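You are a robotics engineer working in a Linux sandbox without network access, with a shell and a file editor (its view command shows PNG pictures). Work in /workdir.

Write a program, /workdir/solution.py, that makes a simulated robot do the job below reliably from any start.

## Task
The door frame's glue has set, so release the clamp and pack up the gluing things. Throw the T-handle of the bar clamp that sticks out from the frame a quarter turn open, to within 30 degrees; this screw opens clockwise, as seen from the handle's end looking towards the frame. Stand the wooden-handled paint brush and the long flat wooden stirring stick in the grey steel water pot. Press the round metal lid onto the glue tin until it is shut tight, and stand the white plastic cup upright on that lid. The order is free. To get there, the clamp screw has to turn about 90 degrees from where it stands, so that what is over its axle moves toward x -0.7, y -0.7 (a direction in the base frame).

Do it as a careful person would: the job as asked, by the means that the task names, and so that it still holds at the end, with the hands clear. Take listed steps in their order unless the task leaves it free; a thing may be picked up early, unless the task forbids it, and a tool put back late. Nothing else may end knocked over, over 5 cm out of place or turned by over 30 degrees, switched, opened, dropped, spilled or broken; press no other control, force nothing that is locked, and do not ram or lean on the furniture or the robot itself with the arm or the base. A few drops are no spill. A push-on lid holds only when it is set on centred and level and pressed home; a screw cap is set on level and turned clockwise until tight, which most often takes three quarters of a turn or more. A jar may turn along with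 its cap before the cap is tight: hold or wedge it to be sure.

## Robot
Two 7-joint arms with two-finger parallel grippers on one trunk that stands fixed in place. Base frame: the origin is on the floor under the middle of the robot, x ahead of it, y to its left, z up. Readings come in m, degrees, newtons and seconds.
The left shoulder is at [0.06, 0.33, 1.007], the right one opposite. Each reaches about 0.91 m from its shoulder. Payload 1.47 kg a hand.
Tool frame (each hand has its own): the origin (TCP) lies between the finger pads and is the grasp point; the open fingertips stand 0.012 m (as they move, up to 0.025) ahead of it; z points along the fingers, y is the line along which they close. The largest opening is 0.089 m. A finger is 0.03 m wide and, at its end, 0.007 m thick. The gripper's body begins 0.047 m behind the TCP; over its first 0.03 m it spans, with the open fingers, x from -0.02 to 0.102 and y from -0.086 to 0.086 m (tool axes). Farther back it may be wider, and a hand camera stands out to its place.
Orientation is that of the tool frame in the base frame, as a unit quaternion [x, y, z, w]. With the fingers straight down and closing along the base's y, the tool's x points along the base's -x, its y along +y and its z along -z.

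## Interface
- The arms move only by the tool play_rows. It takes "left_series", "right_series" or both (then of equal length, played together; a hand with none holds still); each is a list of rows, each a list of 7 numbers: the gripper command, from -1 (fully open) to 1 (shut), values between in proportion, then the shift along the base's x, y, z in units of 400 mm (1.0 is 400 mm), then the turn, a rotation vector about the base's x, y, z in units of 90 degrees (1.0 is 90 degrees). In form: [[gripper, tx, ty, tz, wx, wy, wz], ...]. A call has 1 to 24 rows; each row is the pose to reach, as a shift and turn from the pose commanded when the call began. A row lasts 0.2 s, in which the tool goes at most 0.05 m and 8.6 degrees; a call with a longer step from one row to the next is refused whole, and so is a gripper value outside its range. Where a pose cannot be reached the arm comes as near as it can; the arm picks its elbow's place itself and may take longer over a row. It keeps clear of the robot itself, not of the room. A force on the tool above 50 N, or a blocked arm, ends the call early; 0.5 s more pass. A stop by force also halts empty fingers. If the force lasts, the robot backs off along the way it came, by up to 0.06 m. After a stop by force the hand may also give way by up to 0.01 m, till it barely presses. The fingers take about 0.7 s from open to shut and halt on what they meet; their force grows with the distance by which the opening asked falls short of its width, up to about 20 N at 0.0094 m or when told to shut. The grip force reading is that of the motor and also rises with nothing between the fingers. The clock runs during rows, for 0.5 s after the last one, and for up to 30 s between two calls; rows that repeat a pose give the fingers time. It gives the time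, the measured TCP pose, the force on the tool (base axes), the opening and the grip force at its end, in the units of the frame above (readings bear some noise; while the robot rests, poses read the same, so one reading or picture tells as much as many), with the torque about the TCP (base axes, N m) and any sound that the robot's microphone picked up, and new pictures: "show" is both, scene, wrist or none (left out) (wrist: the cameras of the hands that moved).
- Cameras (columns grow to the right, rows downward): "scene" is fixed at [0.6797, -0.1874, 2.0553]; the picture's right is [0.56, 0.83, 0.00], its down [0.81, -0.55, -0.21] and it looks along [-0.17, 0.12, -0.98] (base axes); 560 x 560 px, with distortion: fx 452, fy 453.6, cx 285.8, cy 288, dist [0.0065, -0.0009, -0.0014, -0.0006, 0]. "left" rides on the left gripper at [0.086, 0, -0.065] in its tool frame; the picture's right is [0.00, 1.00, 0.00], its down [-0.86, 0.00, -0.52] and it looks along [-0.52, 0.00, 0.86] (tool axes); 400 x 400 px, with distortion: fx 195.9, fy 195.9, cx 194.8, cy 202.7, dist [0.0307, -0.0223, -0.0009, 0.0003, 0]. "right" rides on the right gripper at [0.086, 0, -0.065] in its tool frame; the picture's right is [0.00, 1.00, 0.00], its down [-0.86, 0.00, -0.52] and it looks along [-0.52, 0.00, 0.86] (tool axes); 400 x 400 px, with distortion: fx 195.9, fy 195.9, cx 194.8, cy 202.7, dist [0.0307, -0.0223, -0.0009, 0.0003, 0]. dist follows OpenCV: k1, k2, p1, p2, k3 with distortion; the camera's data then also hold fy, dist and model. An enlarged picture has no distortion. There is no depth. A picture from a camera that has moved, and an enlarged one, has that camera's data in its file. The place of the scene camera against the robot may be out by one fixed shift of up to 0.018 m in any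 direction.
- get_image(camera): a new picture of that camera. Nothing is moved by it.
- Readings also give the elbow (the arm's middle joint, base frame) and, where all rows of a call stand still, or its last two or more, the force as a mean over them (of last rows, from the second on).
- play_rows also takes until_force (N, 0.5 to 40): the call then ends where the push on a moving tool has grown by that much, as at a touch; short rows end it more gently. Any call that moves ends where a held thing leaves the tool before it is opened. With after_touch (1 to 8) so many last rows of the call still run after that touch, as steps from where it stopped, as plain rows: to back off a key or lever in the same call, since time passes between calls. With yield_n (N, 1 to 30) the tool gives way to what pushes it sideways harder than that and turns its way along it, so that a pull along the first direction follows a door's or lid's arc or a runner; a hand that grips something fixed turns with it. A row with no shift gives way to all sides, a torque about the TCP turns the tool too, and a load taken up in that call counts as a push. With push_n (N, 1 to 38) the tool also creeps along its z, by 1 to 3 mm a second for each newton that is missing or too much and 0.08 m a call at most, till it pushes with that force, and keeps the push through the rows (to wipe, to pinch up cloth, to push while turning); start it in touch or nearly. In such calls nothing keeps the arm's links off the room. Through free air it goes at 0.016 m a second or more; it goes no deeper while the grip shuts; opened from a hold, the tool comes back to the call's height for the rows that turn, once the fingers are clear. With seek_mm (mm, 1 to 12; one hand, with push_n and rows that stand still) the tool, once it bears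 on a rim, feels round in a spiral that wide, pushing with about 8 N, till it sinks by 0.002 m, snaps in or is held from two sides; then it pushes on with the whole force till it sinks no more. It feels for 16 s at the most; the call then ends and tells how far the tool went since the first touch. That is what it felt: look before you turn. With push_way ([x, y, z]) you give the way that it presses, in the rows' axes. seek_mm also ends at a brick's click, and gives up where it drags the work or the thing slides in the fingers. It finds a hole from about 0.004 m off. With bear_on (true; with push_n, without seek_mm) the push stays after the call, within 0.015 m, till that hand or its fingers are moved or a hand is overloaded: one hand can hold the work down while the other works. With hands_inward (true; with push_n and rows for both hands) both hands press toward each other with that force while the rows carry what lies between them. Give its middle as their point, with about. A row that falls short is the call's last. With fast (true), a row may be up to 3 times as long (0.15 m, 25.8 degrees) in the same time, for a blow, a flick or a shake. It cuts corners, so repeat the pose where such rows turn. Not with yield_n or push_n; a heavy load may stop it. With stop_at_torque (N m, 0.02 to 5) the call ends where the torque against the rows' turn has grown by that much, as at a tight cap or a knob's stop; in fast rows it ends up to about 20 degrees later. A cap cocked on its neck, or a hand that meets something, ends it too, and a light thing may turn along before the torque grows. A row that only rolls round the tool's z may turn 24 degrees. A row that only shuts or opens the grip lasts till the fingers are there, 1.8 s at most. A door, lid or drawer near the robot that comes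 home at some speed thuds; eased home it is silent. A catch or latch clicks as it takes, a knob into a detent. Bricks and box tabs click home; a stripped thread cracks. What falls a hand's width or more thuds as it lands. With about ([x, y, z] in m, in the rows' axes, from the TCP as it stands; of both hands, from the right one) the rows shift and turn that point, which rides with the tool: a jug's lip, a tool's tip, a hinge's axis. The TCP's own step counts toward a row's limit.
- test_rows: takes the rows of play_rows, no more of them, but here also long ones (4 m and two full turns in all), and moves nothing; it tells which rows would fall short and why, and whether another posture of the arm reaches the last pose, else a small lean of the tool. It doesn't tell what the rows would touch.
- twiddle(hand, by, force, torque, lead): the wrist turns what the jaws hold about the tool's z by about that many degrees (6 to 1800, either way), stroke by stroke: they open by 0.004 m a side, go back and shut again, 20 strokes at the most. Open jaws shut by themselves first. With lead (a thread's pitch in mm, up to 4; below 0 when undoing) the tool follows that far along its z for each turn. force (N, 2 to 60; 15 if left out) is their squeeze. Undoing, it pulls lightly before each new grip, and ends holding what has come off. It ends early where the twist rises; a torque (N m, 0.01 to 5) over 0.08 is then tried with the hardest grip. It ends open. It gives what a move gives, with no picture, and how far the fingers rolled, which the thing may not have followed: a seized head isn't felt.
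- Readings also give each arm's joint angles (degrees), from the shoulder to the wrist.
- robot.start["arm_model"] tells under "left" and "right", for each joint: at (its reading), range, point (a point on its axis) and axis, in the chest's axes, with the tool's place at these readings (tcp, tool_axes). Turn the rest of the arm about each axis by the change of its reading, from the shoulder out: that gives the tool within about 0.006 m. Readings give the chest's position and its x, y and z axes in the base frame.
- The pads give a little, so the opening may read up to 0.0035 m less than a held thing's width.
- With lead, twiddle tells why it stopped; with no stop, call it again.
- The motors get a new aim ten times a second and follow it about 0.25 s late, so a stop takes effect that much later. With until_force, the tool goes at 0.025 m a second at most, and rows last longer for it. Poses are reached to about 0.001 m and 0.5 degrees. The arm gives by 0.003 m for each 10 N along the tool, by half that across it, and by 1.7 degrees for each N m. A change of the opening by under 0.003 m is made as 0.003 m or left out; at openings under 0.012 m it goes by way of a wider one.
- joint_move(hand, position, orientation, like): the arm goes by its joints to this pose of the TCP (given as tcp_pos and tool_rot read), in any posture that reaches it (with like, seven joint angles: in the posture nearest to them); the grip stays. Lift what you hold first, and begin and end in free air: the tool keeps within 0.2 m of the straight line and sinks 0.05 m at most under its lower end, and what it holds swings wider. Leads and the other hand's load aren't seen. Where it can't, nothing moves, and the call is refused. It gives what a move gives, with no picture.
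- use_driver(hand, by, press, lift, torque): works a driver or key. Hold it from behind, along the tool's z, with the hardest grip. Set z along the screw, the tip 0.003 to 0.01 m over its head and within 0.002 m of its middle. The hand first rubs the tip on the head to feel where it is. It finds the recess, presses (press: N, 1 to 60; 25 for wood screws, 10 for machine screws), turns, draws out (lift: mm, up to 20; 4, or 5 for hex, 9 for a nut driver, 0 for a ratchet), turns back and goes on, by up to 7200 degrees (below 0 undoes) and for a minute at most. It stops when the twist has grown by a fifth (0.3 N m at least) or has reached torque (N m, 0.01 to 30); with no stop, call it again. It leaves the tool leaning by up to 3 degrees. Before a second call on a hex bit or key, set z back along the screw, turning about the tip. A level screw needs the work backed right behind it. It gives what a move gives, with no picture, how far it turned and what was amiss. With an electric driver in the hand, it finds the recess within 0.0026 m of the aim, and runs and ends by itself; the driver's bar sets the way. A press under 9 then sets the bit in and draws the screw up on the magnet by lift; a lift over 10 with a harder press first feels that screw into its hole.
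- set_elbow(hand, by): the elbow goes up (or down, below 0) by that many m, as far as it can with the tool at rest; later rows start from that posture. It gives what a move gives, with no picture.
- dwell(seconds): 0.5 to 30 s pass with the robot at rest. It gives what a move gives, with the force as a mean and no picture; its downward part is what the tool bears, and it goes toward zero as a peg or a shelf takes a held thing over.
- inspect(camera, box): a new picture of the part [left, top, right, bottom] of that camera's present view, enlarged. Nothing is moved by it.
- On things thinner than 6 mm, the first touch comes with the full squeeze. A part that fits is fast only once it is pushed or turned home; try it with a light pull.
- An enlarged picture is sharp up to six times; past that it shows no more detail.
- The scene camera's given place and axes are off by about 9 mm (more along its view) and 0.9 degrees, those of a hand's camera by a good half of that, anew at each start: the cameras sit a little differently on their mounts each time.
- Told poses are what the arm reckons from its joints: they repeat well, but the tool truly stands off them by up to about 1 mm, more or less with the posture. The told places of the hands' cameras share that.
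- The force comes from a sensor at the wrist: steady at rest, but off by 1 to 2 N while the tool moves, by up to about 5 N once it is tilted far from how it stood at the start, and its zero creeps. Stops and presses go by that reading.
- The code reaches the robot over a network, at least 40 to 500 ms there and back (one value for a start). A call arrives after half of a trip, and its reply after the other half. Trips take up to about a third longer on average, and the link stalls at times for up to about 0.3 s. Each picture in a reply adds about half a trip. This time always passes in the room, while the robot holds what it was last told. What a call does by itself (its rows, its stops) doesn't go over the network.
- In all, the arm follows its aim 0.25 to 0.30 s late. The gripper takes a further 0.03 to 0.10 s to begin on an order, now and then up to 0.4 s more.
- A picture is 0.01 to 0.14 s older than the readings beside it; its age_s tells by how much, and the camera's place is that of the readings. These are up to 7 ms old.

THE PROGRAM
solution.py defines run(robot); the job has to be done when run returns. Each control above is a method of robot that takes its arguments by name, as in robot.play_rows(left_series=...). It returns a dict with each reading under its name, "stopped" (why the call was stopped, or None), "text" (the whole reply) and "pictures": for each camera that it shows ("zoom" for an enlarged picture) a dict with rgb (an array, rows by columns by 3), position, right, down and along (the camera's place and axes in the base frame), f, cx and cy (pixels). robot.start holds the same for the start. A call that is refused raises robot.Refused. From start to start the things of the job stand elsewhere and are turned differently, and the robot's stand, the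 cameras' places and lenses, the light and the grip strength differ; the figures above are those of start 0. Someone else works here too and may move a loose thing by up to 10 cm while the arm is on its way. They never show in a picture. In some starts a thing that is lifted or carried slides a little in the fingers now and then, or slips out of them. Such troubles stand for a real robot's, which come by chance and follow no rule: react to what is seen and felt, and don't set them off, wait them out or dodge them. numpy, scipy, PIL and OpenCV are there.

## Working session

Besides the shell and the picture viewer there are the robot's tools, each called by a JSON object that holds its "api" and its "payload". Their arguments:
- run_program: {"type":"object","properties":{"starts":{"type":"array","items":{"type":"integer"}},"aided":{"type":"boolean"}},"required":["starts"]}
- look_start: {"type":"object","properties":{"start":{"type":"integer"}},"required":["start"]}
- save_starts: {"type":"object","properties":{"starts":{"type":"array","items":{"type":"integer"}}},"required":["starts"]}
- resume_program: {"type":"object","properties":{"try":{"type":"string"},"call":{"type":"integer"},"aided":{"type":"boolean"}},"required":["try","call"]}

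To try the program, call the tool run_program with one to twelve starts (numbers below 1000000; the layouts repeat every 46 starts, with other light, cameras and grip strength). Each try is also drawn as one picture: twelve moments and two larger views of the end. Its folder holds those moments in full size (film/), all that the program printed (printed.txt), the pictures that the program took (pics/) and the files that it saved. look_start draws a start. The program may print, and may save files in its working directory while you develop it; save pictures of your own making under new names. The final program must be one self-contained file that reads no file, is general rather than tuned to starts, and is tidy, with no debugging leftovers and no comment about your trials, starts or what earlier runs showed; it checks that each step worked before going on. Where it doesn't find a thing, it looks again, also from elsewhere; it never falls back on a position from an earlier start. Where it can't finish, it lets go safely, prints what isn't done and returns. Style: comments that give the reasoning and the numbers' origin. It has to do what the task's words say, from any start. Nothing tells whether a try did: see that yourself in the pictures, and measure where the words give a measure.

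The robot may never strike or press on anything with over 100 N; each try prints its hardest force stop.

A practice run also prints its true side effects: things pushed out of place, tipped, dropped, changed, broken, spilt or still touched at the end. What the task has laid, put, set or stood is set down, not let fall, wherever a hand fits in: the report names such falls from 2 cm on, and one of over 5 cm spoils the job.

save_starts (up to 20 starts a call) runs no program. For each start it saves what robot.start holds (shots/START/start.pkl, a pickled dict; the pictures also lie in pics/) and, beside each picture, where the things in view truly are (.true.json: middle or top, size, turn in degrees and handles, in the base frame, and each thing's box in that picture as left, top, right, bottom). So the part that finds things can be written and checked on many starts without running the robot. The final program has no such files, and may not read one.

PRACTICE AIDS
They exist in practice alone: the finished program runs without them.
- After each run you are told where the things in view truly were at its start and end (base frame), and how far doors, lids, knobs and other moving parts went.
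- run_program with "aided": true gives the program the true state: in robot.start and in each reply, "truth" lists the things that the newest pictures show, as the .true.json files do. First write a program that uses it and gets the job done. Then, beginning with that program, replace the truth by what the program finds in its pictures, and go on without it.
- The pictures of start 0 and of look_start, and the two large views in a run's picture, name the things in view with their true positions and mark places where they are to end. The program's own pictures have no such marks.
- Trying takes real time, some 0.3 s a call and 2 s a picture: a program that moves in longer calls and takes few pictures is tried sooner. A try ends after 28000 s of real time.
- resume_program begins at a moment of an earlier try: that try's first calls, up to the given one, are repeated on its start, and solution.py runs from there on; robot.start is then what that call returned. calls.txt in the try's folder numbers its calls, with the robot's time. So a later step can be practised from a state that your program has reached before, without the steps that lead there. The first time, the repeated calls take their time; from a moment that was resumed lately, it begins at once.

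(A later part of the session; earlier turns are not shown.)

{"api": "run_program", "payload": {"starts": [1129,1130,1131,1132,1133,1134,1135,1136,1137,1138,1139,1140]}}

```text
start 1129: the program ran to its end; ended at 545 s after 527 calls; force stops 0; side effects: none; picture: runs/065_start1129/film.png
truly, at the start (base frame, m): clamp screw middle [0.577, -0.172, 0.824], turned to -0.0 degrees (shut -5400.0, open 1980.0); paint brush middle [0.059, -0.739, 0.808], turned 57.0 degrees; brush water pot middle [0.067, -0.54, 0.847], turned -13.0 degrees; glue tin middle [0.257, -0.633, 0.869], turned 8.0 degrees; stirring stick middle [0.263, -0.915, 0.804], turned 65.0 degrees; glue cup middle [0.412, -0.854, 0.838], turned 1.0 degrees; tin lid middle [0.41, -0.58, 0.847], turned 0.0 degrees; clamp jaw middle [0.576, -0.433, 0.784], slid to -0.0 (shut -0.06, open 0.022)
truly, at the end (base frame, m): clamp screw middle [0.577, -0.173, 0.824], turned to 89.0 degrees (shut -5400.0, open 1980.0); paint brush middle [0.049, -0.547, 0.909], turned 22.0 degrees; brush water pot middle [0.067, -0.54, 0.847], turned -13.0 degrees; glue tin middle [0.257, -0.633, 0.869], turned 8.0 degrees; stirring stick middle [0.065, -0.578, 0.944], turned -117.0 degrees; tin lid middle [0.257, -0.633, 0.938], turned -18.0 degrees; packing block middle [0.247, -1.214, 0.82], turned 27.0 degrees
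truly, parts that move: clamp screw turns from -5400 (shut) to 1980 (open) degrees: -0 at the start, -0 to 89 on the way, 89 at the end; clamp jaw slides from -60 (shut) to 22 (open) mm: -0 at the start, -0 to 1 on the way, 1 at the end
stick: right arm: stopped in row 10 (right hand): the held thing left the tool; the commanded pose is now the measured one
Done, but not seen to hold at the end: stand the brush in the pot.
Done, but not seen to hold at the end: stand the stick in the pot.

start 1130: the program ran to its end; ended at 462 s after 373 calls; force stops 0; side effects: none; picture: runs/065_start1130/film.png
truly, at the start (base frame, m): clamp screw middle [0.495, 0.322, 0.824], turned to -0.0 degrees (shut -5400.0, open 1980.0); paint brush middle [0.539, -0.533, 0.808], turned -34.0 degrees; brush water pot middle [0.397, -0.285, 0.847], turned -60.0 degrees; glue tin middle [0.545, -0.158, 0.869], turned -125.0 degrees; stirring stick middle [0.827, -0.455, 0.804], turned -177.0 degrees; glue cup middle [0.769, -0.241, 0.838], turned -106.0 degrees; tin lid middle [0.665, -0.085, 0.847], turned 45.0 degrees; tape measure middle [0.354, -0.396, 0.833], turned 85.0 degrees; red pencil middle [0.463, -0.58, 0.803], turned 115.0 degrees
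truly, at the end (base frame, m): clamp screw middle [0.496, 0.321, 0.824], turned to 87.8 degrees (shut -5400.0, open 1980.0); paint brush middle [0.397, -0.306, 0.914], turned 97.0 degrees; brush water pot middle [0.395, -0.288, 0.847], turned -58.0 degrees; glue tin middle [0.545, -0.158, 0.869], turned -125.0 degrees; stirring stick middle [0.438, -0.298, 0.941], turned -23.0 degrees; glue cup middle [0.547, -0.158, 0.98], turned -106.0 degrees; tin lid middle [0.545, -0.158, 0.938], turned 39.0 degrees
truly, parts that move: clamp screw turns from -5400 (shut) to 1980 (open) degrees: -0 at the start, -0 to 87.8 on the way, 87.8 at the end; clamp jaw slides from -60 (shut) to 22 (open) mm: -0 at the start, -0 to 1 on the way, 1 at the end
brush: right arm: stopped in row 5 (right hand): the held thing left the tool; the commanded pose is now the measured one
stick: right arm: stopped in row 6 (right hand): the held thing left the tool; the commanded pose is now the measured one
stick: right arm: stopped in row 6 (right hand): the held thing left the tool; the commanded pose is now the measured one

start 1131: the program ran to its end; ended at 377 s after 281 calls; force stops 0; side effects: none; picture: runs/065_start1131/film.png
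truly, at the start (base frame, m): clamp screw middle [0.53, 0.286, 0.824], turned to -0.0 degrees (shut -5400.0, open 1980.0); paint brush middle [0.663, -0.453, 0.808], turned 151.0 degrees; brush water pot middle [0.489, -0.343, 0.847], turned 28.0 degrees; glue tin middle [0.573, -0.248, 0.869], turned 45.0 degrees; stirring stick middle [0.823, -0.388, 0.804], turned -42.0 degrees; glue cup middle [0.831, -0.238, 0.838], turned -1.0 degrees; tin lid middle [0.7, -0.12, 0.847], turned 45.0 degrees; tape measure middle [0.389, -0.431, 0.833], turned 85.0 degrees
truly, at the end (base frame, m): clamp screw middle [0.531, 0.286, 0.824], turned to 90.4 degrees (shut -5400.0, open 1980.0); paint brush middle [0.483, -0.322, 0.908], turned -75.0 degrees; brush water pot middle [0.489, -0.343, 0.847], turned 28.0 degrees; glue tin middle [0.573, -0.248, 0.869], turned 45.0 degrees; stirring stick middle [0.49, -0.322, 0.948], turned -87.0 degrees; glue cup middle [0.572, -0.247, 0.98], turned -1.0 degrees; tin lid middle [0.573, -0.248, 0.938], turned 45.0 degrees
truly, parts that move: clamp screw turns from -5400 (shut) to 1980 (open) degrees: -0 at the start, -0 to 90.4 on the way, 90.4 at the end; clamp jaw slides from -60 (shut) to 22 (open) mm: -0 at the start, -0 to 1 on the way, 1 at the end

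start 1132: the program ran to its end; ended at 441 s after 323 calls; force stops 0; side effects: none; picture: runs/065_start1132/film.png
truly, at the start (base frame, m): clamp screw middle [0.495, 0.322, 0.824], turned to -0.0 degrees (shut -5400.0, open 1980.0); paint brush middle [0.548, -0.421, 0.808], turned 63.0 degrees; brush water pot middle [0.46, -0.311, 0.847], turned -114.0 degrees; glue tin middle [0.575, -0.192, 0.869], turned -60.0 degrees; stirring stick middle [0.831, -0.483, 0.804], turned -99.0 degrees; glue cup middle [0.815, -0.19, 0.838], turned 65.0 degrees; tin lid middle [0.665, -0.085, 0.847], turned 45.0 degrees; tape measure middle [0.354, -0.396, 0.833], turned 85.0 degrees
truly, at the end (base frame, m): clamp screw middle [0.496, 0.321, 0.824], turned to 87.6 degrees (shut -5400.0, open 1980.0); paint brush middle [0.46, -0.332, 0.908], turned 93.0 degrees; brush water pot middle [0.459, -0.311, 0.847], turned -114.0 degrees; glue tin middle [0.575, -0.191, 0.869], turned -60.0 degrees; stirring stick middle [0.497, -0.326, 0.943], turned -41.0 degrees; glue cup middle [0.576, -0.193, 0.98], turned 64.0 degrees; tin lid middle [0.575, -0.191, 0.938], turned 45.0 degrees
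truly, parts that move: clamp screw turns from -5400 (shut) to 1980 (open) degrees: -0 at the start, -0 to 87.6 on the way, 87.6 at the end; clamp jaw slides from -60 (shut) to 22 (open) mm: -0 at the start, -0 to 1 on the way, 1 at the end
brush: the stick has been moved

start 1133: the program ran to its end; ended at 361 s after 280 calls; force stops 0; side effects: none; picture: runs/065_start1133/film.png
truly, at the start (base frame, m): clamp screw middle [0.495, 0.322, 0.824], turned to -0.0 degrees (shut -5400.0, open 1980.0); paint brush middle [0.654, -0.48, 0.808], turned -160.0 degrees; brush water pot middle [0.544, -0.412, 0.847], turned 53.0 degrees; glue tin middle [0.546, -0.17, 0.869], turned 153.0 degrees; stirring stick middle [0.757, -0.304, 0.804], turned 135.0 degrees; glue cup middle [0.897, -0.301, 0.838], turned 159.0 degrees; tin lid middle [0.665, -0.085, 0.847], turned 45.0 degrees; tape measure middle [0.354, -0.396, 0.833], turned 85.0 degrees
truly, at the end (base frame, m): clamp screw middle [0.496, 0.321, 0.824], turned to 90.8 degrees (shut -5400.0, open 1980.0); paint brush middle [0.548, -0.393, 0.913], turned -101.0 degrees; brush water pot middle [0.544, -0.412, 0.847], turned 53.0 degrees; glue tin middle [0.546, -0.17, 0.869], turned 153.0 degrees; stirring stick middle [0.507, -0.389, 0.941], turned 139.0 degrees; glue cup middle [0.546, -0.17, 0.98], turned 155.0 degrees; tin lid middle [0.546, -0.17, 0.938], turned 48.0 degrees
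truly, parts that move: clamp screw turns from -5400 (shut) to 1980 (open) degrees: -0 at the start, -0 to 90.8 on the way, 90.8 at the end; clamp jaw slides from -60 (shut) to 22 (open) mm: -0 at the start, -0 to 1 on the way, 1 at the end

start 1134: the program ran to its end; ended at 499 s after 365 calls; force stops 0; side effects: none; picture: runs/065_start1134/film.png
truly, at the start (base frame, m): clamp screw middle [0.46, 0.286, 0.824], turned to -0.0 degrees (shut -5400.0, open 1980.0); paint brush middle [0.482, -0.362, 0.808], turned 43.0 degrees; brush water pot middle [0.528, -0.5, 0.847], turned -38.0 degrees; glue tin middle [0.482, -0.175, 0.869], turned 33.0 degrees; stirring stick middle [0.777, -0.449, 0.804], turned 157.0 degrees; glue cup middle [0.735, -0.191, 0.838], turned -159.0 degrees; tin lid middle [0.629, -0.12, 0.847], turned 45.0 degrees; tape measure middle [0.318, -0.431, 0.833], turned 85.0 degrees
truly, at the end (base frame, m): clamp screw middle [0.46, 0.286, 0.824], turned to 89.5 degrees (shut -5400.0, open 1980.0); paint brush middle [0.539, -0.52, 0.908], turned 118.0 degrees; brush water pot middle [0.529, -0.501, 0.847], turned -37.0 degrees; glue tin middle [0.482, -0.175, 0.869], turned 34.0 degrees; stirring stick middle [0.569, -0.498, 0.943], turned -16.0 degrees; glue cup middle [0.481, -0.175, 0.98], turned -145.0 degrees; tin lid middle [0.482, -0.175, 0.938], turned 45.0 degrees; cotton rag middle [0.204, -0.627, 0.801], its own corners [[0.231, -0.792, 0.801], [0.364, -0.595, 0.801], [0.182, -0.469, 0.801], [0.049, -0.666, 0.801]], 100% lying open
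truly, parts that move: clamp screw turns from -5400 (shut) to 1980 (open) degrees: -0 at the start, -0 to 89.5 on the way, 89.5 at the end; clamp jaw slides from -60 (shut) to 22 (open) mm: -0 at the start, -0 to 1 on the way, 1 at the end
cup: right arm: stopped in row 4 (right hand): the held thing left the tool; the commanded pose is now the measured one
stick: the fingers missed the stick

start 1135: the program ran to its end; ended at 442 s after 318 calls; force stops 0; side effects: none; picture: runs/065_start1135/film.png
truly, at the start (base frame, m): clamp screw middle [0.495, 0.322, 0.824], turned to -0.0 degrees (shut -5400.0, open 1980.0); paint brush middle [0.641, -0.311, 0.808], turned 76.0 degrees; brush water pot middle [0.452, -0.366, 0.847], turned 130.0 degrees; glue tin middle [0.543, -0.164, 0.869], turned 125.0 degrees; stirring stick middle [0.821, -0.483, 0.804], turned 94.0 degrees; glue cup middle [0.843, -0.212, 0.838], turned -140.0 degrees; tin lid middle [0.665, -0.085, 0.847], turned 45.0 degrees; tape measure middle [0.354, -0.396, 0.833], turned 85.0 degrees; clamp jaw middle [0.678, 0.137, 0.784], slid to -0.0 (shut -0.06, open 0.022)
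truly, at the end (base frame, m): clamp screw middle [0.496, 0.321, 0.824], turned to 90.2 degrees (shut -5400.0, open 1980.0); paint brush middle [0.458, -0.387, 0.908], turned 103.0 degrees; brush water pot middle [0.453, -0.366, 0.847], turned 130.0 degrees; glue tin middle [0.543, -0.164, 0.869], turned 125.0 degrees; stirring stick middle [0.492, -0.373, 0.943], turned -29.0 degrees; glue cup middle [0.544, -0.162, 0.98], turned -140.0 degrees; tin lid middle [0.543, -0.164, 0.938], turned 48.0 degrees
truly, parts that move: clamp screw turns from -5400 (shut) to 1980 (open) degrees: -0 at the start, -0 to 90.2 on the way, 90.2 at the end; clamp jaw slides from -60 (shut) to 22 (open) mm: -0 at the start, -0 to 1 on the way, 1 at the end
brush: right arm: stopped in row 5 (right hand): the held thing left the tool; the commanded pose is now the measured one

start 1136: the program ran to its end; ended at 439 s after 297 calls; force stops 0; side effects: none; picture: runs/065_start1136/film.png
truly, at the start (base frame, m): clamp screw middle [0.495, 0.322, 0.824], turned to -0.0 degrees (shut -5400.0, open 1980.0); paint brush middle [0.503, -0.173, 0.808], turned -2.0 degrees; brush water pot middle [0.514, -0.418, 0.847], turned -96.0 degrees; glue tin middle [0.65, -0.284, 0.869], turned -121.0 degrees; stirring stick middle [0.813, -0.444, 0.804], turned -69.0 degrees; glue cup middle [0.812, -0.193, 0.838], turned 78.0 degrees; tin lid middle [0.665, -0.085, 0.847], turned 45.0 degrees; tape measure middle [0.354, -0.396, 0.833], turned 85.0 degrees; clamp jaw middle [0.678, 0.137, 0.784], slid to -0.0 (shut -0.06, open 0.022)
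truly, at the end (base frame, m): clamp screw middle [0.496, 0.321, 0.824], turned to 89.1 degrees (shut -5400.0, open 1980.0); paint brush middle [0.535, -0.415, 0.908], turned -173.0 degrees; brush water pot middle [0.514, -0.418, 0.847], turned -96.0 degrees; glue tin middle [0.65, -0.284, 0.869], turned -121.0 degrees; stirring stick middle [0.526, -0.378, 0.942], turned -126.0 degrees; glue cup middle [0.65, -0.282, 0.98], turned 77.0 degrees; tin lid middle [0.65, -0.284, 0.938], turned 50.0 degrees
truly, parts that move: clamp screw turns from -5400 (shut) to 1980 (open) degrees: -0 at the start, -0 to 89.1 on the way, 89.1 at the end; clamp jaw slides from -60 (shut) to 22 (open) mm: -0 at the start, -0 to 1 on the way, 1 at the end

start 1137: the program ran to its end; ended at 408 s after 298 calls; force stops 0; side effects: none; picture: runs/065_start1137/film.png
truly, at the start (base frame, m): clamp screw middle [0.495, 0.322, 0.824], turned to -0.0 degrees (shut -5400.0, open 1980.0); paint brush middle [0.658, -0.401, 0.808], turned -73.0 degrees; brush water pot middle [0.498, -0.46, 0.847], turned 178.0 degrees; glue tin middle [0.478, -0.173, 0.869], turned 146.0 degrees; stirring stick middle [0.735, -0.287, 0.804], turned 125.0 degrees; glue cup middle [0.87, -0.284, 0.838], turned -42.0 degrees; tin lid middle [0.665, -0.085, 0.847], turned 45.0 degrees; tape measure middle [0.354, -0.396, 0.833], turned 85.0 degrees
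truly, at the end (base frame, m): clamp screw middle [0.496, 0.321, 0.824], turned to 90.2 degrees (shut -5400.0, open 1980.0); paint brush middle [0.512, -0.479, 0.908], turned 125.0 degrees; brush water pot middle [0.5, -0.462, 0.847], turned 177.0 degrees; glue tin middle [0.478, -0.172, 0.869], turned 145.0 degrees; stirring stick middle [0.539, -0.453, 0.943], turned -8.0 degrees; glue cup middle [0.477, -0.17, 0.98], turned -38.0 degrees; tin lid middle [0.478, -0.172, 0.938], turned 45.0 degrees
truly, parts that move: clamp screw turns from -5400 (shut) to 1980 (open) degrees: -0 at the start, -0 to 90.2 on the way, 90.2 at the end; clamp jaw slides from -60 (shut) to 22 (open) mm: -0 at the start, -0 to 1 on the way, 1 at the end

start 1138: the program ran to its end; ended at 526 s after 317 calls; force stops 0; side effects: none; picture: runs/065_start1138/film.png
truly, at the start (base frame, m): clamp screw middle [0.577, -0.172, 0.824], turned to -0.0 degrees (shut -5400.0, open 1980.0); paint brush middle [0.15, -0.71, 0.808], turned 90.0 degrees; brush water pot middle [0.067, -0.778, 0.847], turned 80.0 degrees; glue tin middle [0.279, -0.587, 0.869], turned 5.0 degrees; stirring stick middle [0.278, -0.929, 0.804], turned 34.0 degrees; glue cup middle [0.437, -0.722, 0.838], turned 38.0 degrees; tin lid middle [0.41, -0.58, 0.847], turned 0.0 degrees; clamp jaw middle [0.576, -0.433, 0.784], slid to -0.0 (shut -0.06, open 0.022)
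truly, at the end (base frame, m): clamp screw middle [0.577, -0.173, 0.824], turned to 88.0 degrees (shut -5400.0, open 1980.0); paint brush middle [0.046, -0.779, 0.908], turned 2.0 degrees; brush water pot middle [0.067, -0.778, 0.847], turned 80.0 degrees; glue tin middle [0.279, -0.587, 0.869], turned 5.0 degrees; stirring stick middle [0.053, -0.816, 0.943], turned -130.0 degrees; glue cup middle [0.279, -0.588, 0.98], turned 39.0 degrees; tin lid middle [0.279, -0.587, 0.938], turned -20.0 degrees; tape measure middle [-0.03, -0.58, 0.833], turned 40.0 degrees; red pencil middle [-0.083, -0.787, 0.803], turned 70.0 degrees; cotton rag middle [-0.248, -0.638, 0.801], its own corners [[-0.347, -0.773, 0.801], [-0.113, -0.729, 0.801], [-0.153, -0.511, 0.801], [-0.386, -0.555, 0.801]], 100% lying open
truly, parts that move: clamp screw turns from -5400 (shut) to 1980 (open) degrees: -0 at the start, -0 to 88 on the way, 88 at the end; clamp jaw slides from -60 (shut) to 22 (open) mm: -0 at the start, -0 to 1 on the way, 1 at the end

start 1139: the program ran to its end; ended at 389 s after 280 calls; force stops 0; side effects: none; picture: runs/065_start1139/film.png
truly, at the start (base frame, m): clamp screw middle [0.46, 0.286, 0.824], turned to -0.0 degrees (shut -5400.0, open 1980.0); paint brush middle [0.597, -0.43, 0.808], turned 84.0 degrees; brush water pot middle [0.367, -0.31, 0.847], turned -106.0 degrees; glue tin middle [0.504, -0.213, 0.869], turned 50.0 degrees; stirring stick middle [0.721, -0.34, 0.804], turned 135.0 degrees; glue cup middle [0.821, -0.305, 0.838], turned 135.0 degrees; tin lid middle [0.629, -0.12, 0.847], turned 45.0 degrees; tape measure middle [0.318, -0.431, 0.833], turned 85.0 degrees
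truly, at the end (base frame, m): clamp screw middle [0.46, 0.286, 0.824], turned to 90.6 degrees (shut -5400.0, open 1980.0); paint brush middle [0.354, -0.291, 0.908], turned -57.0 degrees; brush water pot middle [0.365, -0.309, 0.847], turned -107.0 degrees; glue tin middle [0.504, -0.213, 0.869], turned 50.0 degrees; stirring stick middle [0.325, -0.315, 0.943], turned 170.0 degrees; glue cup middle [0.504, -0.213, 0.98], turned 135.0 degrees; tin lid middle [0.504, -0.213, 0.938], turned 43.0 degrees; cotton rag middle [0.204, -0.627, 0.801], its own corners [[0.231, -0.792, 0.801], [0.364, -0.595, 0.801], [0.182, -0.469, 0.801], [0.049, -0.666, 0.801]], 100% lying open
truly, parts that move: clamp screw turns from -5400 (shut) to 1980 (open) degrees: -0 at the start, -0 to 90.6 on the way, 90.6 at the end; clamp jaw slides from -60 (shut) to 22 (open) mm: -0 at the start, -0 to 1 on the way, 1 at the end

start 1140: the program ran to its end; ended at 514 s after 330 calls; force stops 0; side effects: none; picture: runs/065_start1140/film.png
truly, at the start (base frame, m): clamp screw middle [0.495, 0.322, 0.824], turned to -0.0 degrees (shut -5400.0, open 1980.0); paint brush middle [0.626, -0.296, 0.808], turned 25.0 degrees; brush water pot middle [0.513, -0.505, 0.847], turned -29.0 degrees; glue tin middle [0.486, -0.166, 0.869], turned -32.0 degrees; stirring stick middle [0.831, -0.366, 0.804], turned 92.0 degrees; glue cup middle [0.774, -0.154, 0.838], turned 63.0 degrees; tin lid middle [0.665, -0.085, 0.847], turned 45.0 degrees; tape measure middle [0.354, -0.396, 0.833], turned 85.0 degrees
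truly, at the end (base frame, m): clamp screw middle [0.496, 0.321, 0.824], turned to 88.0 degrees (shut -5400.0, open 1980.0); paint brush middle [0.526, -0.523, 0.908], turned 125.0 degrees; brush water pot middle [0.513, -0.505, 0.847], turned -29.0 degrees; glue tin middle [0.486, -0.166, 0.869], turned -32.0 degrees; stirring stick middle [0.532, -0.516, 0.948], turned -45.0 degrees; glue cup middle [0.487, -0.166, 0.98], turned 118.0 degrees; tin lid middle [0.486, -0.166, 0.938], turned 46.0 degrees
truly, parts that move: clamp screw turns from -5400 (shut) to 1980 (open) degrees: -0 at the start, -0 to 88 on the way, 88 at the end; clamp jaw slides from -60 (shut) to 22 (open) mm: -0 at the start, -0 to 1 on the way, 1 at the end
cup: right arm: stopped in row 5 (right hand): the held thing left the tool; the commanded pose is now the measured one
```

```bash
cd /workdir; ls runs/065_start1129/pics | grep scene.png | tr '\n' ' '; ls runs/065_start1129/film; cat runs/065_start1129/printed.txt; awk '{print $1,$2,$3,$4}' runs/065_start1129/calls.txt | sed -n '300,530p' | awk '{printf "%s:%s ", $1,$4} END{print ""}' | cut -c1-3000; head -3 runs/065_start1129/calls.txt
```

```text
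000_scene.png 007_scene.png 066_scene.png 068_scene.png 089_scene.png 097_scene.png 105_scene.png 153_scene.png 155_scene.png 207_scene.png 230_scene.png 241_scene.png 276_scene.png 283_scene.png 292_scene.png 359_scene.png 446_scene.png 452_scene.png 463_scene.png 470_scene.png 479_scene.png 00_0s.png
01_30s.png
02_56s.png
03_98s.png
04_128s.png
05_178s.png
06_225s.png
07_301s.png
08_388s.png
09_444s.png
10_478s.png
11_545s.png
stick: right arm: stopped in row 10 (right hand): the held thing left the tool; the commanded pose is now the measured one
Done, but not seen to hold at the end: stand the brush in the pot.
Done, but not seen to hold at the end: stand the stick in the pot.
300:inspect 301:inspect 302:play_rows 303:joint_move 304:joint_move 305:joint_move 306:test_rows 307:get_image 308:play_rows 309:get_image 310:play_rows 311:play_rows 312:play_rows 313:play_rows 314:play_rows 315:play_rows 316:play_rows 317:get_image 318:test_rows 319:play_rows 320:play_rows 321:play_rows 322:play_rows 323:play_rows 324:joint_move 325:joint_move 326:joint_move 327:get_image 328:inspect 329:inspect 330:inspect 331:inspect 332:inspect 333:inspect 334:inspect 335:play_rows 336:joint_move 337:get_image 338:inspect 339:inspect 340:inspect 341:joint_move 342:get_image 343:inspect 344:inspect 345:inspect 346:joint_move 347:get_image 348:inspect 349:inspect 350:inspect 351:joint_move 352:get_image 353:inspect 354:inspect 355:inspect 356:joint_move 357:get_image 358:inspect 359:inspect 360:inspect 361:joint_move 362:get_image 363:inspect 364:inspect 365:inspect 366:inspect 367:play_rows 368:joint_move 369:test_rows 370:get_image 371:play_rows 372:get_image 373:play_rows 374:play_rows 375:play_rows 376:play_rows 377:play_rows 378:get_image 379:play_rows 380:joint_move 381:joint_move 382:test_rows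 383:get_image 384:play_rows 385:get_image 386:play_rows 387:play_rows 388:play_rows 389:play_rows 390:play_rows 391:play_rows 392:play_rows 393:get_image 394:test_rows 395:play_rows 396:test_rows 397:play_rows 398:test_rows 399:play_rows 400:test_rows 401:play_rows 402:joint_move 403:test_rows 404:play_rows 405:joint_move 406:test_rows 407:play_rows 408:joint_move 409:test_rows 410:get_image 411:inspect 412:get_image 413:play_rows 414:play_rows 415:get_image 416:get_image 417:inspect 418:play_rows 419:get_image 420:test_rows 421:play_rows 422:test_rows 423:play_rows 424:test_rows 425:play_rows 426:test_rows 427:get_image 428:inspect 429:get_image 430:play_rows 431:play_rows 432:play_rows 433:get_image 434:get_image 435:inspect 436:play_rows 437:play_rows 438:play_rows 439:joint_move 440:joint_move 441:joint_move 442:joint_move 443:get_image 444:inspect 445:inspect 446:inspect 447:inspect 448:inspect 449:inspect 450:inspect 451:play_rows 452:joint_move 453:joint_move 454:joint_move 455:get_image 456:inspect 457:joint_move 458:joint_move 459:joint_move 460:get_image 461:inspect 462:inspect 463:inspect 464:joint_move 465:get_image 466:inspect 467:inspect 468:inspect 469:joint_move 470:get_image 471:inspect 472:inspect 473:inspect 474:joint_move 475:joint_move 476:joint_move 477:get_image 478:inspect 479:inspect 480:inspect 481:joint_move 482:get_image 483:inspect 484:inspect 485:inspect 486:inspect 487:inspect 488:inspect 489:inspect 490:inspect 491:inspect 492:joint_move 493:joint_move 494:joint_move 495:get_image 496:inspect 497:inspect 498:inspect 499:joint_move 500:joint_move 501:joint_move 502:get_image 503:inspect 504:inspect 505:inspect 506:joint_move 507:get_image 508:inspect 509:inspect 510:inspect 511:joint_move 512:get_image 513:inspect 514:inspect 515:inspect 516:joint_move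 517:joint_move 518:joint_move 519:get_image 520:inspect 521:inspe
1 3.7 s joint_move
2 6.3 s joint_move
3 8.9 s joint_move
```

View /workdir/runs/065_start1129/film.png

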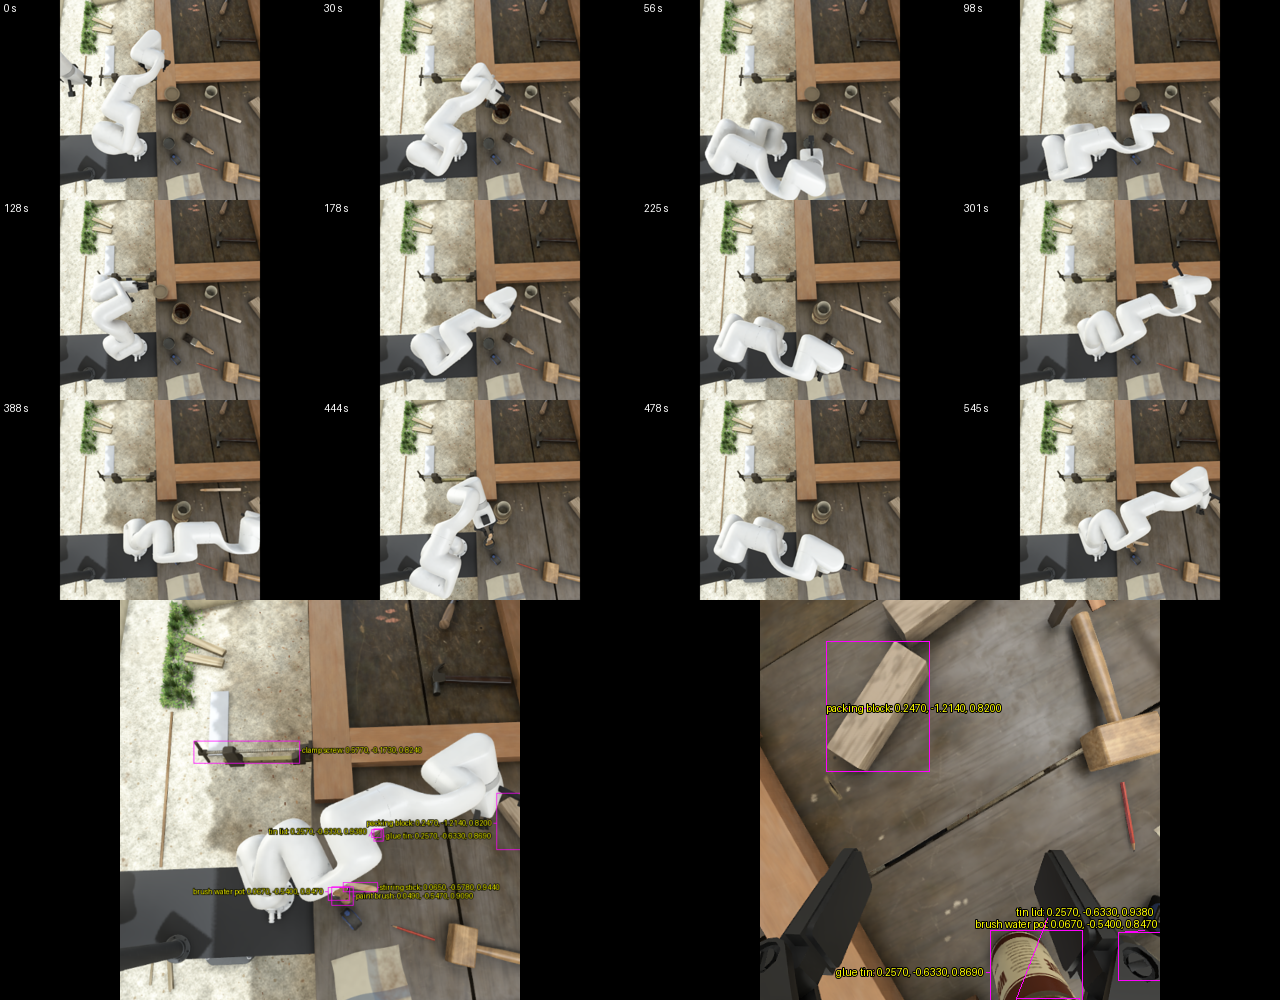

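```bash
cd /workdir; ls runs/065_start1129/pics | grep right.png | tail -8 | tr '\n' ' '; python3 /tmp/m.py 065_start1129 479_scene $(ls runs/065_start1129/pics | grep right.png | tail -7 | sed 's/.png//'); cat src/c_arm.py src/b_plan.py
```

```text
514_right.png 519_right.png 532_right.png 539_right.png 544_right.png 550_right.png 557_right.png 562_right.png 

# ------------------------------------------------------------------------------ moving an arm

class Arm:
    """One arm: its newest readings, and moves that raise Trouble unless they go as told."""

    def __init__(self, robot, side):
        self.robot, self.side, self.chain = robot, side, Chain(robot.start, side)
        self.snapped = False    # whether something was heard to snap home in one of its moves
        self.read(robot.start)
        self.aim, self.opening = self.pose, FULL_OPEN      # what was last commanded
        self.load = NO_LOAD
        self.taken = None       # while it carries something: the way to put that back
        self.parked = False

    def read(self, reply):
        def reading(name):
            return np.array(reply[f"{self.side}_{name}"])
        self.pose = pose(reading("tcp_pos"), Rotation.from_quat(reading("tool_rot")).as_matrix())
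        self.posture, self.force = reading("joint angles"), reading("ft_force")
        self.width = float(reading("gripper_width"))
        self.snapped |= any(sound in reply.get("heard", "") for sound in ("snap", "click"))

    @property
    def place(self):
        return self.pose[:3, 3]

    def holds(self):
        """Whether something keeps the fingers from shutting as told; empty ones get there to 0.3 mm."""
        return self.width > self.opening + 0.0012

    def rows(self, poses):
        """Poses as the robot's rows: shifts in units of 0.4 m and turns in units of 90 degrees."""
        poses = np.array(poses)
        shifts = (poses[:, :3, 3] - self.aim[:3, 3]) / 0.4
        turns = Rotation.from_matrix(poses[:, :3, :3] @ self.aim[:3, :3].T).as_rotvec(degrees=True) / 90
        grip = np.full(len(poses), 1.0 - 2.0 * self.opening / FULL_OPEN)
        return {f"{self.side}_series": np.column_stack([grip, shifts, turns]).tolist()}

    def play(self, poses, retries=3, **options):
        """Play the poses, 24 to a call.  Tells whether a touch that was asked for ended them."""
        self.parked = False
        for first in range(0, len(poses), 24):
            chunk = poses[first:first + 24]
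            try:
                reply = self.robot.play_rows(**self.rows(chunk), **options)
            except self.robot.Refused as refusal:
                raise Trouble(f"{self.side} arm: {refusal}") from None
            self.read(reply)
            stopped = reply["stopped"] or ("a pose was out of reach" if "out of reach" in reply["text"] else "")
            self.aim = self.pose if stopped else chunk[-1]      # the robot goes on from where it got
            if "as much as was asked" in stopped:
                return True
            if "left the tool" in stopped and not self.taken and retries:
                # Fingertips that rest on a thing can pass for a grip; nothing has been lost.
                nearest = first + np.argmin([np.abs(each - self.pose).sum() for each in chunk])
                return self.play(self.path([poses[nearest]], 0.02) + poses[nearest + 1:], retries - 1, **options)
            if stopped:
                raise Trouble(f"{self.side} arm: {stopped}")
        return False

    def path(self, goals, step):
        """Rows' poses through the goals; they turn by 7.5 degrees at most, where 8.6 are allowed."""
        poses = [self.aim]
        for goal in goals:
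            poses += between(poses[-1], goal, step, 7.5)
        return poses[1:]

    def can_go(self, goals):
        """The robot's own word on whether it reaches these poses, one after the other."""
        self.aim = self.pose
        try:
            return not goals or "fall short" not in self.robot.test_rows(**self.rows(goals))["text"]
        except self.robot.Refused:
            return False

    def move(self, *goals, step=0.04):
        """Straight moves through free air.  There the reading is the truer place to start from."""
        self.aim = self.pose
        self.play(self.path(goals, step) + [goals[-1]])

    def push(self, *goals, step=0.005):
        """Slow moves in contact, where the arm gives and its aim lies beyond the reading."""
        self.play(self.path(goals, step) + [goals[-1]] * 2)

    def feel(self, goal, force, step=0.004):
        """Creep toward the goal; tells whether the tool met something on the way."""
        self.aim = self.pose
        return self.play(self.path([goal], step), until_force=force)

    def grip(self, opening):
        """Set the fingers; the second row gives them time to settle."""
        self.opening = opening
        self.play([self.aim] * 2)

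    def jump(self, line, like):
        """Go to the line's end by a joint move; tells whether the robot agreed to it."""
        try:
            reply = self.robot.joint_move(
                hand=self.side, position=line[-1][:3, 3].tolist(), like=like.tolist(),
                orientation=Rotation.from_matrix(line[-1][:3, :3]).as_quat().tolist())
        except self.robot.Refused:
            return False
        self.read(reply)
        self.aim, self.parked = self.pose, False
        if reply["stopped"]:
            raise Trouble(f"{self.side} arm: {reply['stopped']}")
        return True

    def lead(self, line):
        """Lead the tool along the line at 0.15 m a second or less; tells whether the robot agreed to it."""
        agreed = self.can_go(line)
        if agreed:
            self.move(*line, step=0.03)
        return agreed

    def swing(self, posture, goal):
        """Change to the posture in pieces, so that the tool keeps to the planned line.

        A joint move is quick, but would fling a thing that slips; so a load is led if it can be.
        The robot then picks the elbow's place itself, which a joint move on the spot puts right.
        """
        pieces = int(np.abs(posture - self.posture)[:7 if self.taken else 6].max() / 65.0) + 1
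        for like in np.linspace(self.posture, posture, pieces + 1)[1:]:
            line = list(self.chain.forward(np.linspace(self.posture, like, 13)[1:])[0])
            if goal is not None and np.allclose(like, posture):
                line[-1] = goal
            if self.taken and self.lead(line):
                if np.abs(like - self.posture).max() > 15.0:
                    self.jump(line, like)
            elif not (self.jump(line, like) or self.lead(line)):
                raise NoRoute(f"the {self.side} arm cannot change to that posture")

    def travel(self, posture, solids, goal=None):
        """Go to the posture (and exactly to the tool pose, if one is given) around the solids."""
        route = joint_route(self, posture, solids)
        if route is None:
            raise NoRoute(f"no clear route for the {self.side} arm")
        for via in route[:-1]:
            self.swing(via, None)
        self.swing(posture, goal)


# ------------------------------------------------------------------------- models for planning

@dataclass
class Solid:
    """An upright prism from the floor to its top; in plan, a rectangle grown by a radius."""
    centre: np.ndarray
    top: float
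    radius: float = 0.0
    azimuth: float = 0.0
    halves: tuple = (0.0, 0.0)

    def distance(self, points):
        x, y = points[..., 0] - self.centre[0], points[..., 1] - self.centre[1]
        cos, sin, _ = flat(self.azimuth)
        along = np.maximum(np.abs(x * cos + y * sin) - self.halves[0], 0.0)
        across = np.maximum(np.abs(y * cos - x * sin) - self.halves[1], 0.0)
        side = np.maximum(np.hypot(along, across) - self.radius, 0.0)
        return np.hypot(side, np.maximum(points[..., 2] - self.top, 0.0))


NO_LOAD = np.zeros((0, 4))
LINK_RADII = [0.07, 0.06, 0.06, 0.06, 0.06, 0.05, 0.05]     # elbow, four along the forearm, two at the wrist
# Balls (x, y, z, radius in the tool frame) that cover the gripper's body, camera and flange, sized
# from the robot's specification and its outline in the scene camera.
HAND_BALLS = np.array([
    [0, 0, -0.067, 0.022], [0, 0.03, -0.067, 0.022], [0, -0.03, -0.067, 0.022],
    [0, 0.02, -0.115, 0.038], [0, -0.02, -0.115, 0.038], [-0.03, 0, -0.1, 0.032],
    [0.085, 0, -0.076, 0.028], [0.055, 0, -0.1, 0.028],
    [0, 0, -0.165, 0.042], [0, 0, -0.21, 0.042], [0, 0, -0.25, 0.048]])


def finger_balls(opening):
    """Balls that cover both fingers, from the tips back to the knuckles."""
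    tip, pad = tip_ahead(opening), opening / 2
    one = np.array([[0.009, pad + 0.004, tip - 0.006, 0.007], [-0.009, pad + 0.004, tip - 0.006, 0.007],
                    [0, pad + 0.006, tip - 0.025, 0.015], [0, pad + 0.018, tip - 0.048, 0.017],
                    [0, 0.041 + 0.32 * opening, -0.047, 0.018]])
    return np.vstack([one, one * [1, -1, 1, 1]])


class Chain:
    """One arm's kinematics, from the model that the robot tells.  Works on stacks of postures."""
    LEVER = 0.25        # a turn of the tool weighs as much as its shift at about the hand's length

    def __init__(self, start, side):
        model = start["arm_model"][side]
        chest = pose(np.array(start["chest position"]), np.array(start["chest axes"]).T)
        self.told_at = np.array(model["at"])
        self.low, self.high = np.array(model["range"]).T
        self.points = apply(chest, np.array(model["point"]))
        self.axes = unit(np.array(model["axis"]) @ chest[:3, :3].T)
        self.tool = chest @ pose(np.array(model["tcp"]), np.array(model["tool_axes"]).T)
        self.shoulder = self.points[0]

    def forward(self, posture):
        """The tool's pose, and each joint's place and axis."""
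        change = np.radians(posture - self.told_at)[..., None, None]
        axes, shift = np.eye(3) + 0 * change[..., 0, :, :], 0 * posture[..., :3]
        joint_places, joint_axes = [], []
        for joint, (point, axis) in enumerate(zip(self.points, self.axes)):
            joint_places.append(axes @ point + shift)
            joint_axes.append(axes @ axis)
            cross, angle = np.cross(np.eye(3), axis), change[..., joint, :, :]
            axes = axes @ (np.eye(3) + np.sin(angle) * cross + (1 - np.cos(angle)) * (cross @ cross))
            shift = joint_places[-1] - axes @ point
        return pose(shift, axes) @ self.tool, np.stack(joint_places, -2), np.stack(joint_axes, -2)

    def solve(self, posture, goal, rounds, pull):
        """Damped least squares toward the goal poses; gives the postures and what they miss by.

        Like the robot's own controller it takes the least joint motion, with a pull that
        untwists the upper arm (third joint) and so keeps the elbow up.
        """
        for count in range(rounds + 1):
            tool, places, axes = self.forward(posture)
            swing = Rotation.from_matrix(goal[:, :3, :3] @ np.swapaxes(tool[:, :3, :3], 1, 2))
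            miss = np.hstack([goal[:, :3, 3] - tool[:, :3, 3], self.LEVER * swing.as_rotvec()])
            if count == rounds:
                return posture, np.linalg.norm(miss, axis=1)
            rates = np.concatenate([np.cross(axes, tool[:, None, :3, 3] - places), self.LEVER * axes], 2)
            wish = np.zeros_like(posture)
            wish[:, 2] = -pull * np.radians(posture[:, 2]) * (count < rounds - 2)
            miss -= np.einsum("nj,njk->nk", wish, rates)
            normal = np.swapaxes(rates, 1, 2) @ rates + 1e-4 * np.eye(6)
            step = np.degrees(wish + (rates @ np.linalg.solve(normal, miss[..., None]))[..., 0])
            posture = posture + step / np.maximum(np.abs(step).max(1, keepdims=True) / 25.0, 1.0)

    def postures_for(self, goals):
        """Elbow-up postures that reach the poses, with the index of the pose that each is for."""
        wrists = np.array([[0, 70], [0, -50], [90, 70], [-90, 70], [175, 70]])      # joints 5 and 6
        index = np.repeat(np.arange(len(goals)), len(wrists))
        goals = goals[index]
        outward = goals[:, :3, 3] - self.LEVER * goals[:, :3, 2] - self.shoulder
        seeds = np.tile([0.0, 10.0, 0.0, 70.0, 0.0, 0.0, 0.0], (len(goals), 1))
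        seeds[:, 0] = np.degrees(np.arctan2(outward[:, 1], outward[:, 0])) * self.axes[0, 2]
        seeds[:, 4:6] = np.tile(wrists, (len(goals) // len(wrists), 1))
        postures, miss = self.solve(seeds, goals, 24, 0.3)
        postures = wrap(postures)
        good = np.flatnonzero((miss < 0.001) & (self.leeway(postures) > 5.0))
        # Several seeds end in the same posture: keep one of each.
        kinds = np.column_stack([index[good], np.round(postures[good] / 20.0)])
        good = good[np.unique(kinds, axis=0, return_index=True)[1]]
        return postures[good], index[good]

    def leeway(self, posture):
        """Degrees to the nearest joint limit.  The elbow is straight at 23; 33 counts as a limit."""
        margin = np.minimum(posture - self.low, self.high - posture).min(-1)
        return np.minimum(margin, posture[..., 3] - 33.0)

    def balls(self, posture, opening, load=NO_LOAD):
        """Centres and radii of balls that cover elbow, forearm, wrist, hand, fingers and load."""
        tool, places, axes = self.forward(posture)
        elbow, wrist, roll = places[..., 3:4, :], places[..., 5:6, :], axes[..., 4:5, :]
        forearm = unit(roll * np.sum(roll * (elbow - wrist), -1, keepdims=True))
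        balls = np.vstack([HAND_BALLS, finger_balls(opening), load])
        centres = [elbow, wrist + forearm * np.array([[0.08], [0.16], [0.24], [0.31]]),
                   wrist + axes[..., 5:6, :] * np.array([[0.04], [-0.04]]), apply(tool, balls[:, :3])]
        return np.concatenate(centres, -2), np.concatenate([LINK_RADII, balls[:, 3]])

    def clearance(self, posture, solids, opening, load=NO_LOAD, touched=()):
        """The narrowest gap between the moving arm and the room, or its own trunk and upper arm.

        Fingers and load may meet the solids that are named as touched.
        """
        centres, radii = self.balls(posture, opening, load)
        elbow, hand, fingers = centres[..., :1, :], len(LINK_RADII), len(LINK_RADII) + len(HAND_BALLS)
        gap = np.full(posture.shape[:-1], 1.0)
        for name, solid in solids.items():
            end = fingers if name in touched else None
            gap = np.minimum(gap, (solid.distance(centres[..., :end, :]) - radii[:end]).min(-1))
        trunk = Solid(self.shoulder, self.shoulder[2], 0.01)
        gap = np.minimum(gap, (trunk.distance(centres[..., 1:, :]) - radii[1:]).min(-1) - 0.075)
        for share in (0.35, 0.7, 1.0):
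            middle = self.shoulder + share * (elbow - self.shoulder)
            own = np.linalg.norm(centres[..., hand:, :] - middle, axis=-1) - radii[hand:]
            gap = np.minimum(gap, own.min(-1) - 0.08)
        return gap


@dataclass
class Way:
    """One way to do a piece of work: tool poses that are joined by straight moves."""
    poses: list
    cost: float = 0.0
    load: np.ndarray = field(default_factory=lambda: NO_LOAD)     # balls in the tool frame
    note: object = None             # whatever the step needs to know about this way
    arm: object = None              # filled in by the planner, like the posture at the first pose
    posture: np.ndarray = None


def rate_ways(arm, ways, solids, opening, touched=(), posture=None):
    """The ways that this arm can go, cheapest first; each pays for tight gaps and joint limits.

    All ways have the same number of poses and the same load.  With a posture given they all begin
    from it, else from any posture that reaches their first pose.
    """
    chain, paths = arm.chain, np.array([way.poses for way in ways])
    if posture is None:
        starts, index = chain.postures_for(paths[:, 0])
    else:
        starts, index = np.tile(posture, (len(ways), 1)), np.arange(len(ways))
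    now, gap, leeway = starts, np.ones(len(starts)), np.full(len(starts), 90.0)
    haste = np.zeros(len(starts))
    path = [paths[:, 0]]
    for leg in range(1, paths.shape[1]):
        path += between(paths[:, leg - 1], paths[:, leg], 0.03, 12.0)
    for goals in path:
        if not len(index):
            return []
        new, miss = chain.solve(now, goals[index], 3, 0.02)
        haste = np.maximum(haste, np.abs(new - now).max(1))
        leeway = np.minimum(leeway, chain.leeway(new))
        gap = np.minimum(gap, chain.clearance(new, solids, opening, ways[0].load, touched))
        # A joint that has to swing over 30 degrees in one short step is at a singular posture.
        good = (miss < 0.002) & (leeway > 5.0) & (gap > 0.003) & (haste < 30.0)
        starts, index, now = starts[good], index[good], new[good]
        gap, leeway, haste = gap[good], leeway[good], haste[good]
    costs = (4.0 * np.maximum(1 - gap / 0.04, 0) ** 2 + 3.0 * np.maximum(1 - leeway / 35.0, 0) ** 2
             + np.maximum(haste / 15.0 - 1, 0) + np.abs(starts - arm.posture).sum(1) / 600.0)
    rated = [replace(ways[i], cost=ways[i].cost + cost, arm=arm, posture=start)
             for i, cost, start in zip(index, costs, starts)]
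    return sorted(rated, key=lambda way: way.cost)


def hazard(tracks, solids):
    """How far a load travels, for tracks of its points (routes x steps x points x 3).

    A stretch counts the more, the worse it would be to lose the load there: high up, past the
    bench's edge, or within 0.1 m of being over some other thing.
    """
    middles = tracks[:, 1:].mean(2)
    room = np.min([solid.distance(middles * [1, 1, 0]) for name, solid in solids.items() if name != "bench"], 0)
    outside = (solids["bench"].distance(tracks[:, 1:] * [1, 1, 0]) > 0).mean(2)
    weights = 1.0 + 10.0 * (middles[..., 2] - BENCH) + 40.0 * np.maximum(0.1 - room, 0) + 10.0 * outside
    return (weights * np.linalg.norm(np.diff(tracks, axis=1), axis=-1).mean(2)).sum(1)


def joint_route(arm, goal, solids):
    """Postures that lead to the goal on straight joint moves, well clear of the room.

    The direct move is tried first, then detours with the shoulder, elbow and wrist bent otherwise.
    With a load, the route is then varied again and again to make it a safer way to carry.
    """
    chain, start, chance = arm.chain, arm.posture, np.random.default_rng(0)
    ends = chain.clearance(np.array([start, goal]), solids, arm.opening, arm.load)
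    shares = np.linspace(0.0, 1.0, 13)[1:, None]

    def bends(count, spread):
        return spread * chance.normal(size=(count, 2, 7)) * [15, 15, 0, 20, 15, 25, 15]

    def best_of(vias):
        """The cheapest clear route by any of these pairs of postures, or None."""
        routes = np.array([[start, *pair, goal] for pair in vias])
        samples = (routes[:, :-1, None] + shares * np.diff(routes, axis=1)[:, :, None]).reshape(len(vias), -1, 7)
        # 4 cm are asked for; near its ends a route need only be as clear as the ends themselves.
        off = [np.abs(samples - end).max(-1) for end in (start, goal)]
        asked = np.minimum(0.04, np.minimum(*(gap - 0.003 + 0.001 * far for gap, far in zip(ends, off))))
        gaps = chain.clearance(samples, solids, arm.opening, arm.load)
        clear, costs = (gaps >= asked).all(1), np.linalg.norm(np.diff(routes, axis=1), axis=2).sum(1) / 200.0
        if len(arm.load):       # it may hang a little otherwise than is thought, so twice that gap is welcome
            costs += hazard(apply(chain.forward(samples)[0], arm.load[:, :3]), solids)
            costs += 30.0 * np.maximum(0.08 - gaps, 0).mean(1)
        return vias[clear][costs[clear].argmin()] if clear.any() else None

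    best = best_of(np.linspace(start, goal, 4)[None, 1:3])
    if best is not None and not len(arm.load):
        return [goal]
    for spread, count in ((0.5, 60), (1.0, 120), (1.6, 200)):
        if best is None:
            along = np.sort(chance.uniform(-0.3, 1.3, size=(count, 2, 1)).clip(0, 1), axis=1)
            vias = start + along * (goal - start) + bends(count, spread) + spread * np.array([0, -20, 0, 0, 0, 0, 0])
            best = best_of(vias.clip(chain.low + 8, chain.high - 25))
    if best is None:
        return None
    for spread in np.geomspace(1.0, 0.2, 8) if len(arm.load) else ():
        vias = best + bends(80, spread)
        best = best_of(np.concatenate([[best], vias[(chain.leeway(vias) > 15.0).all(1)]]))
    return [*best, goal]
```

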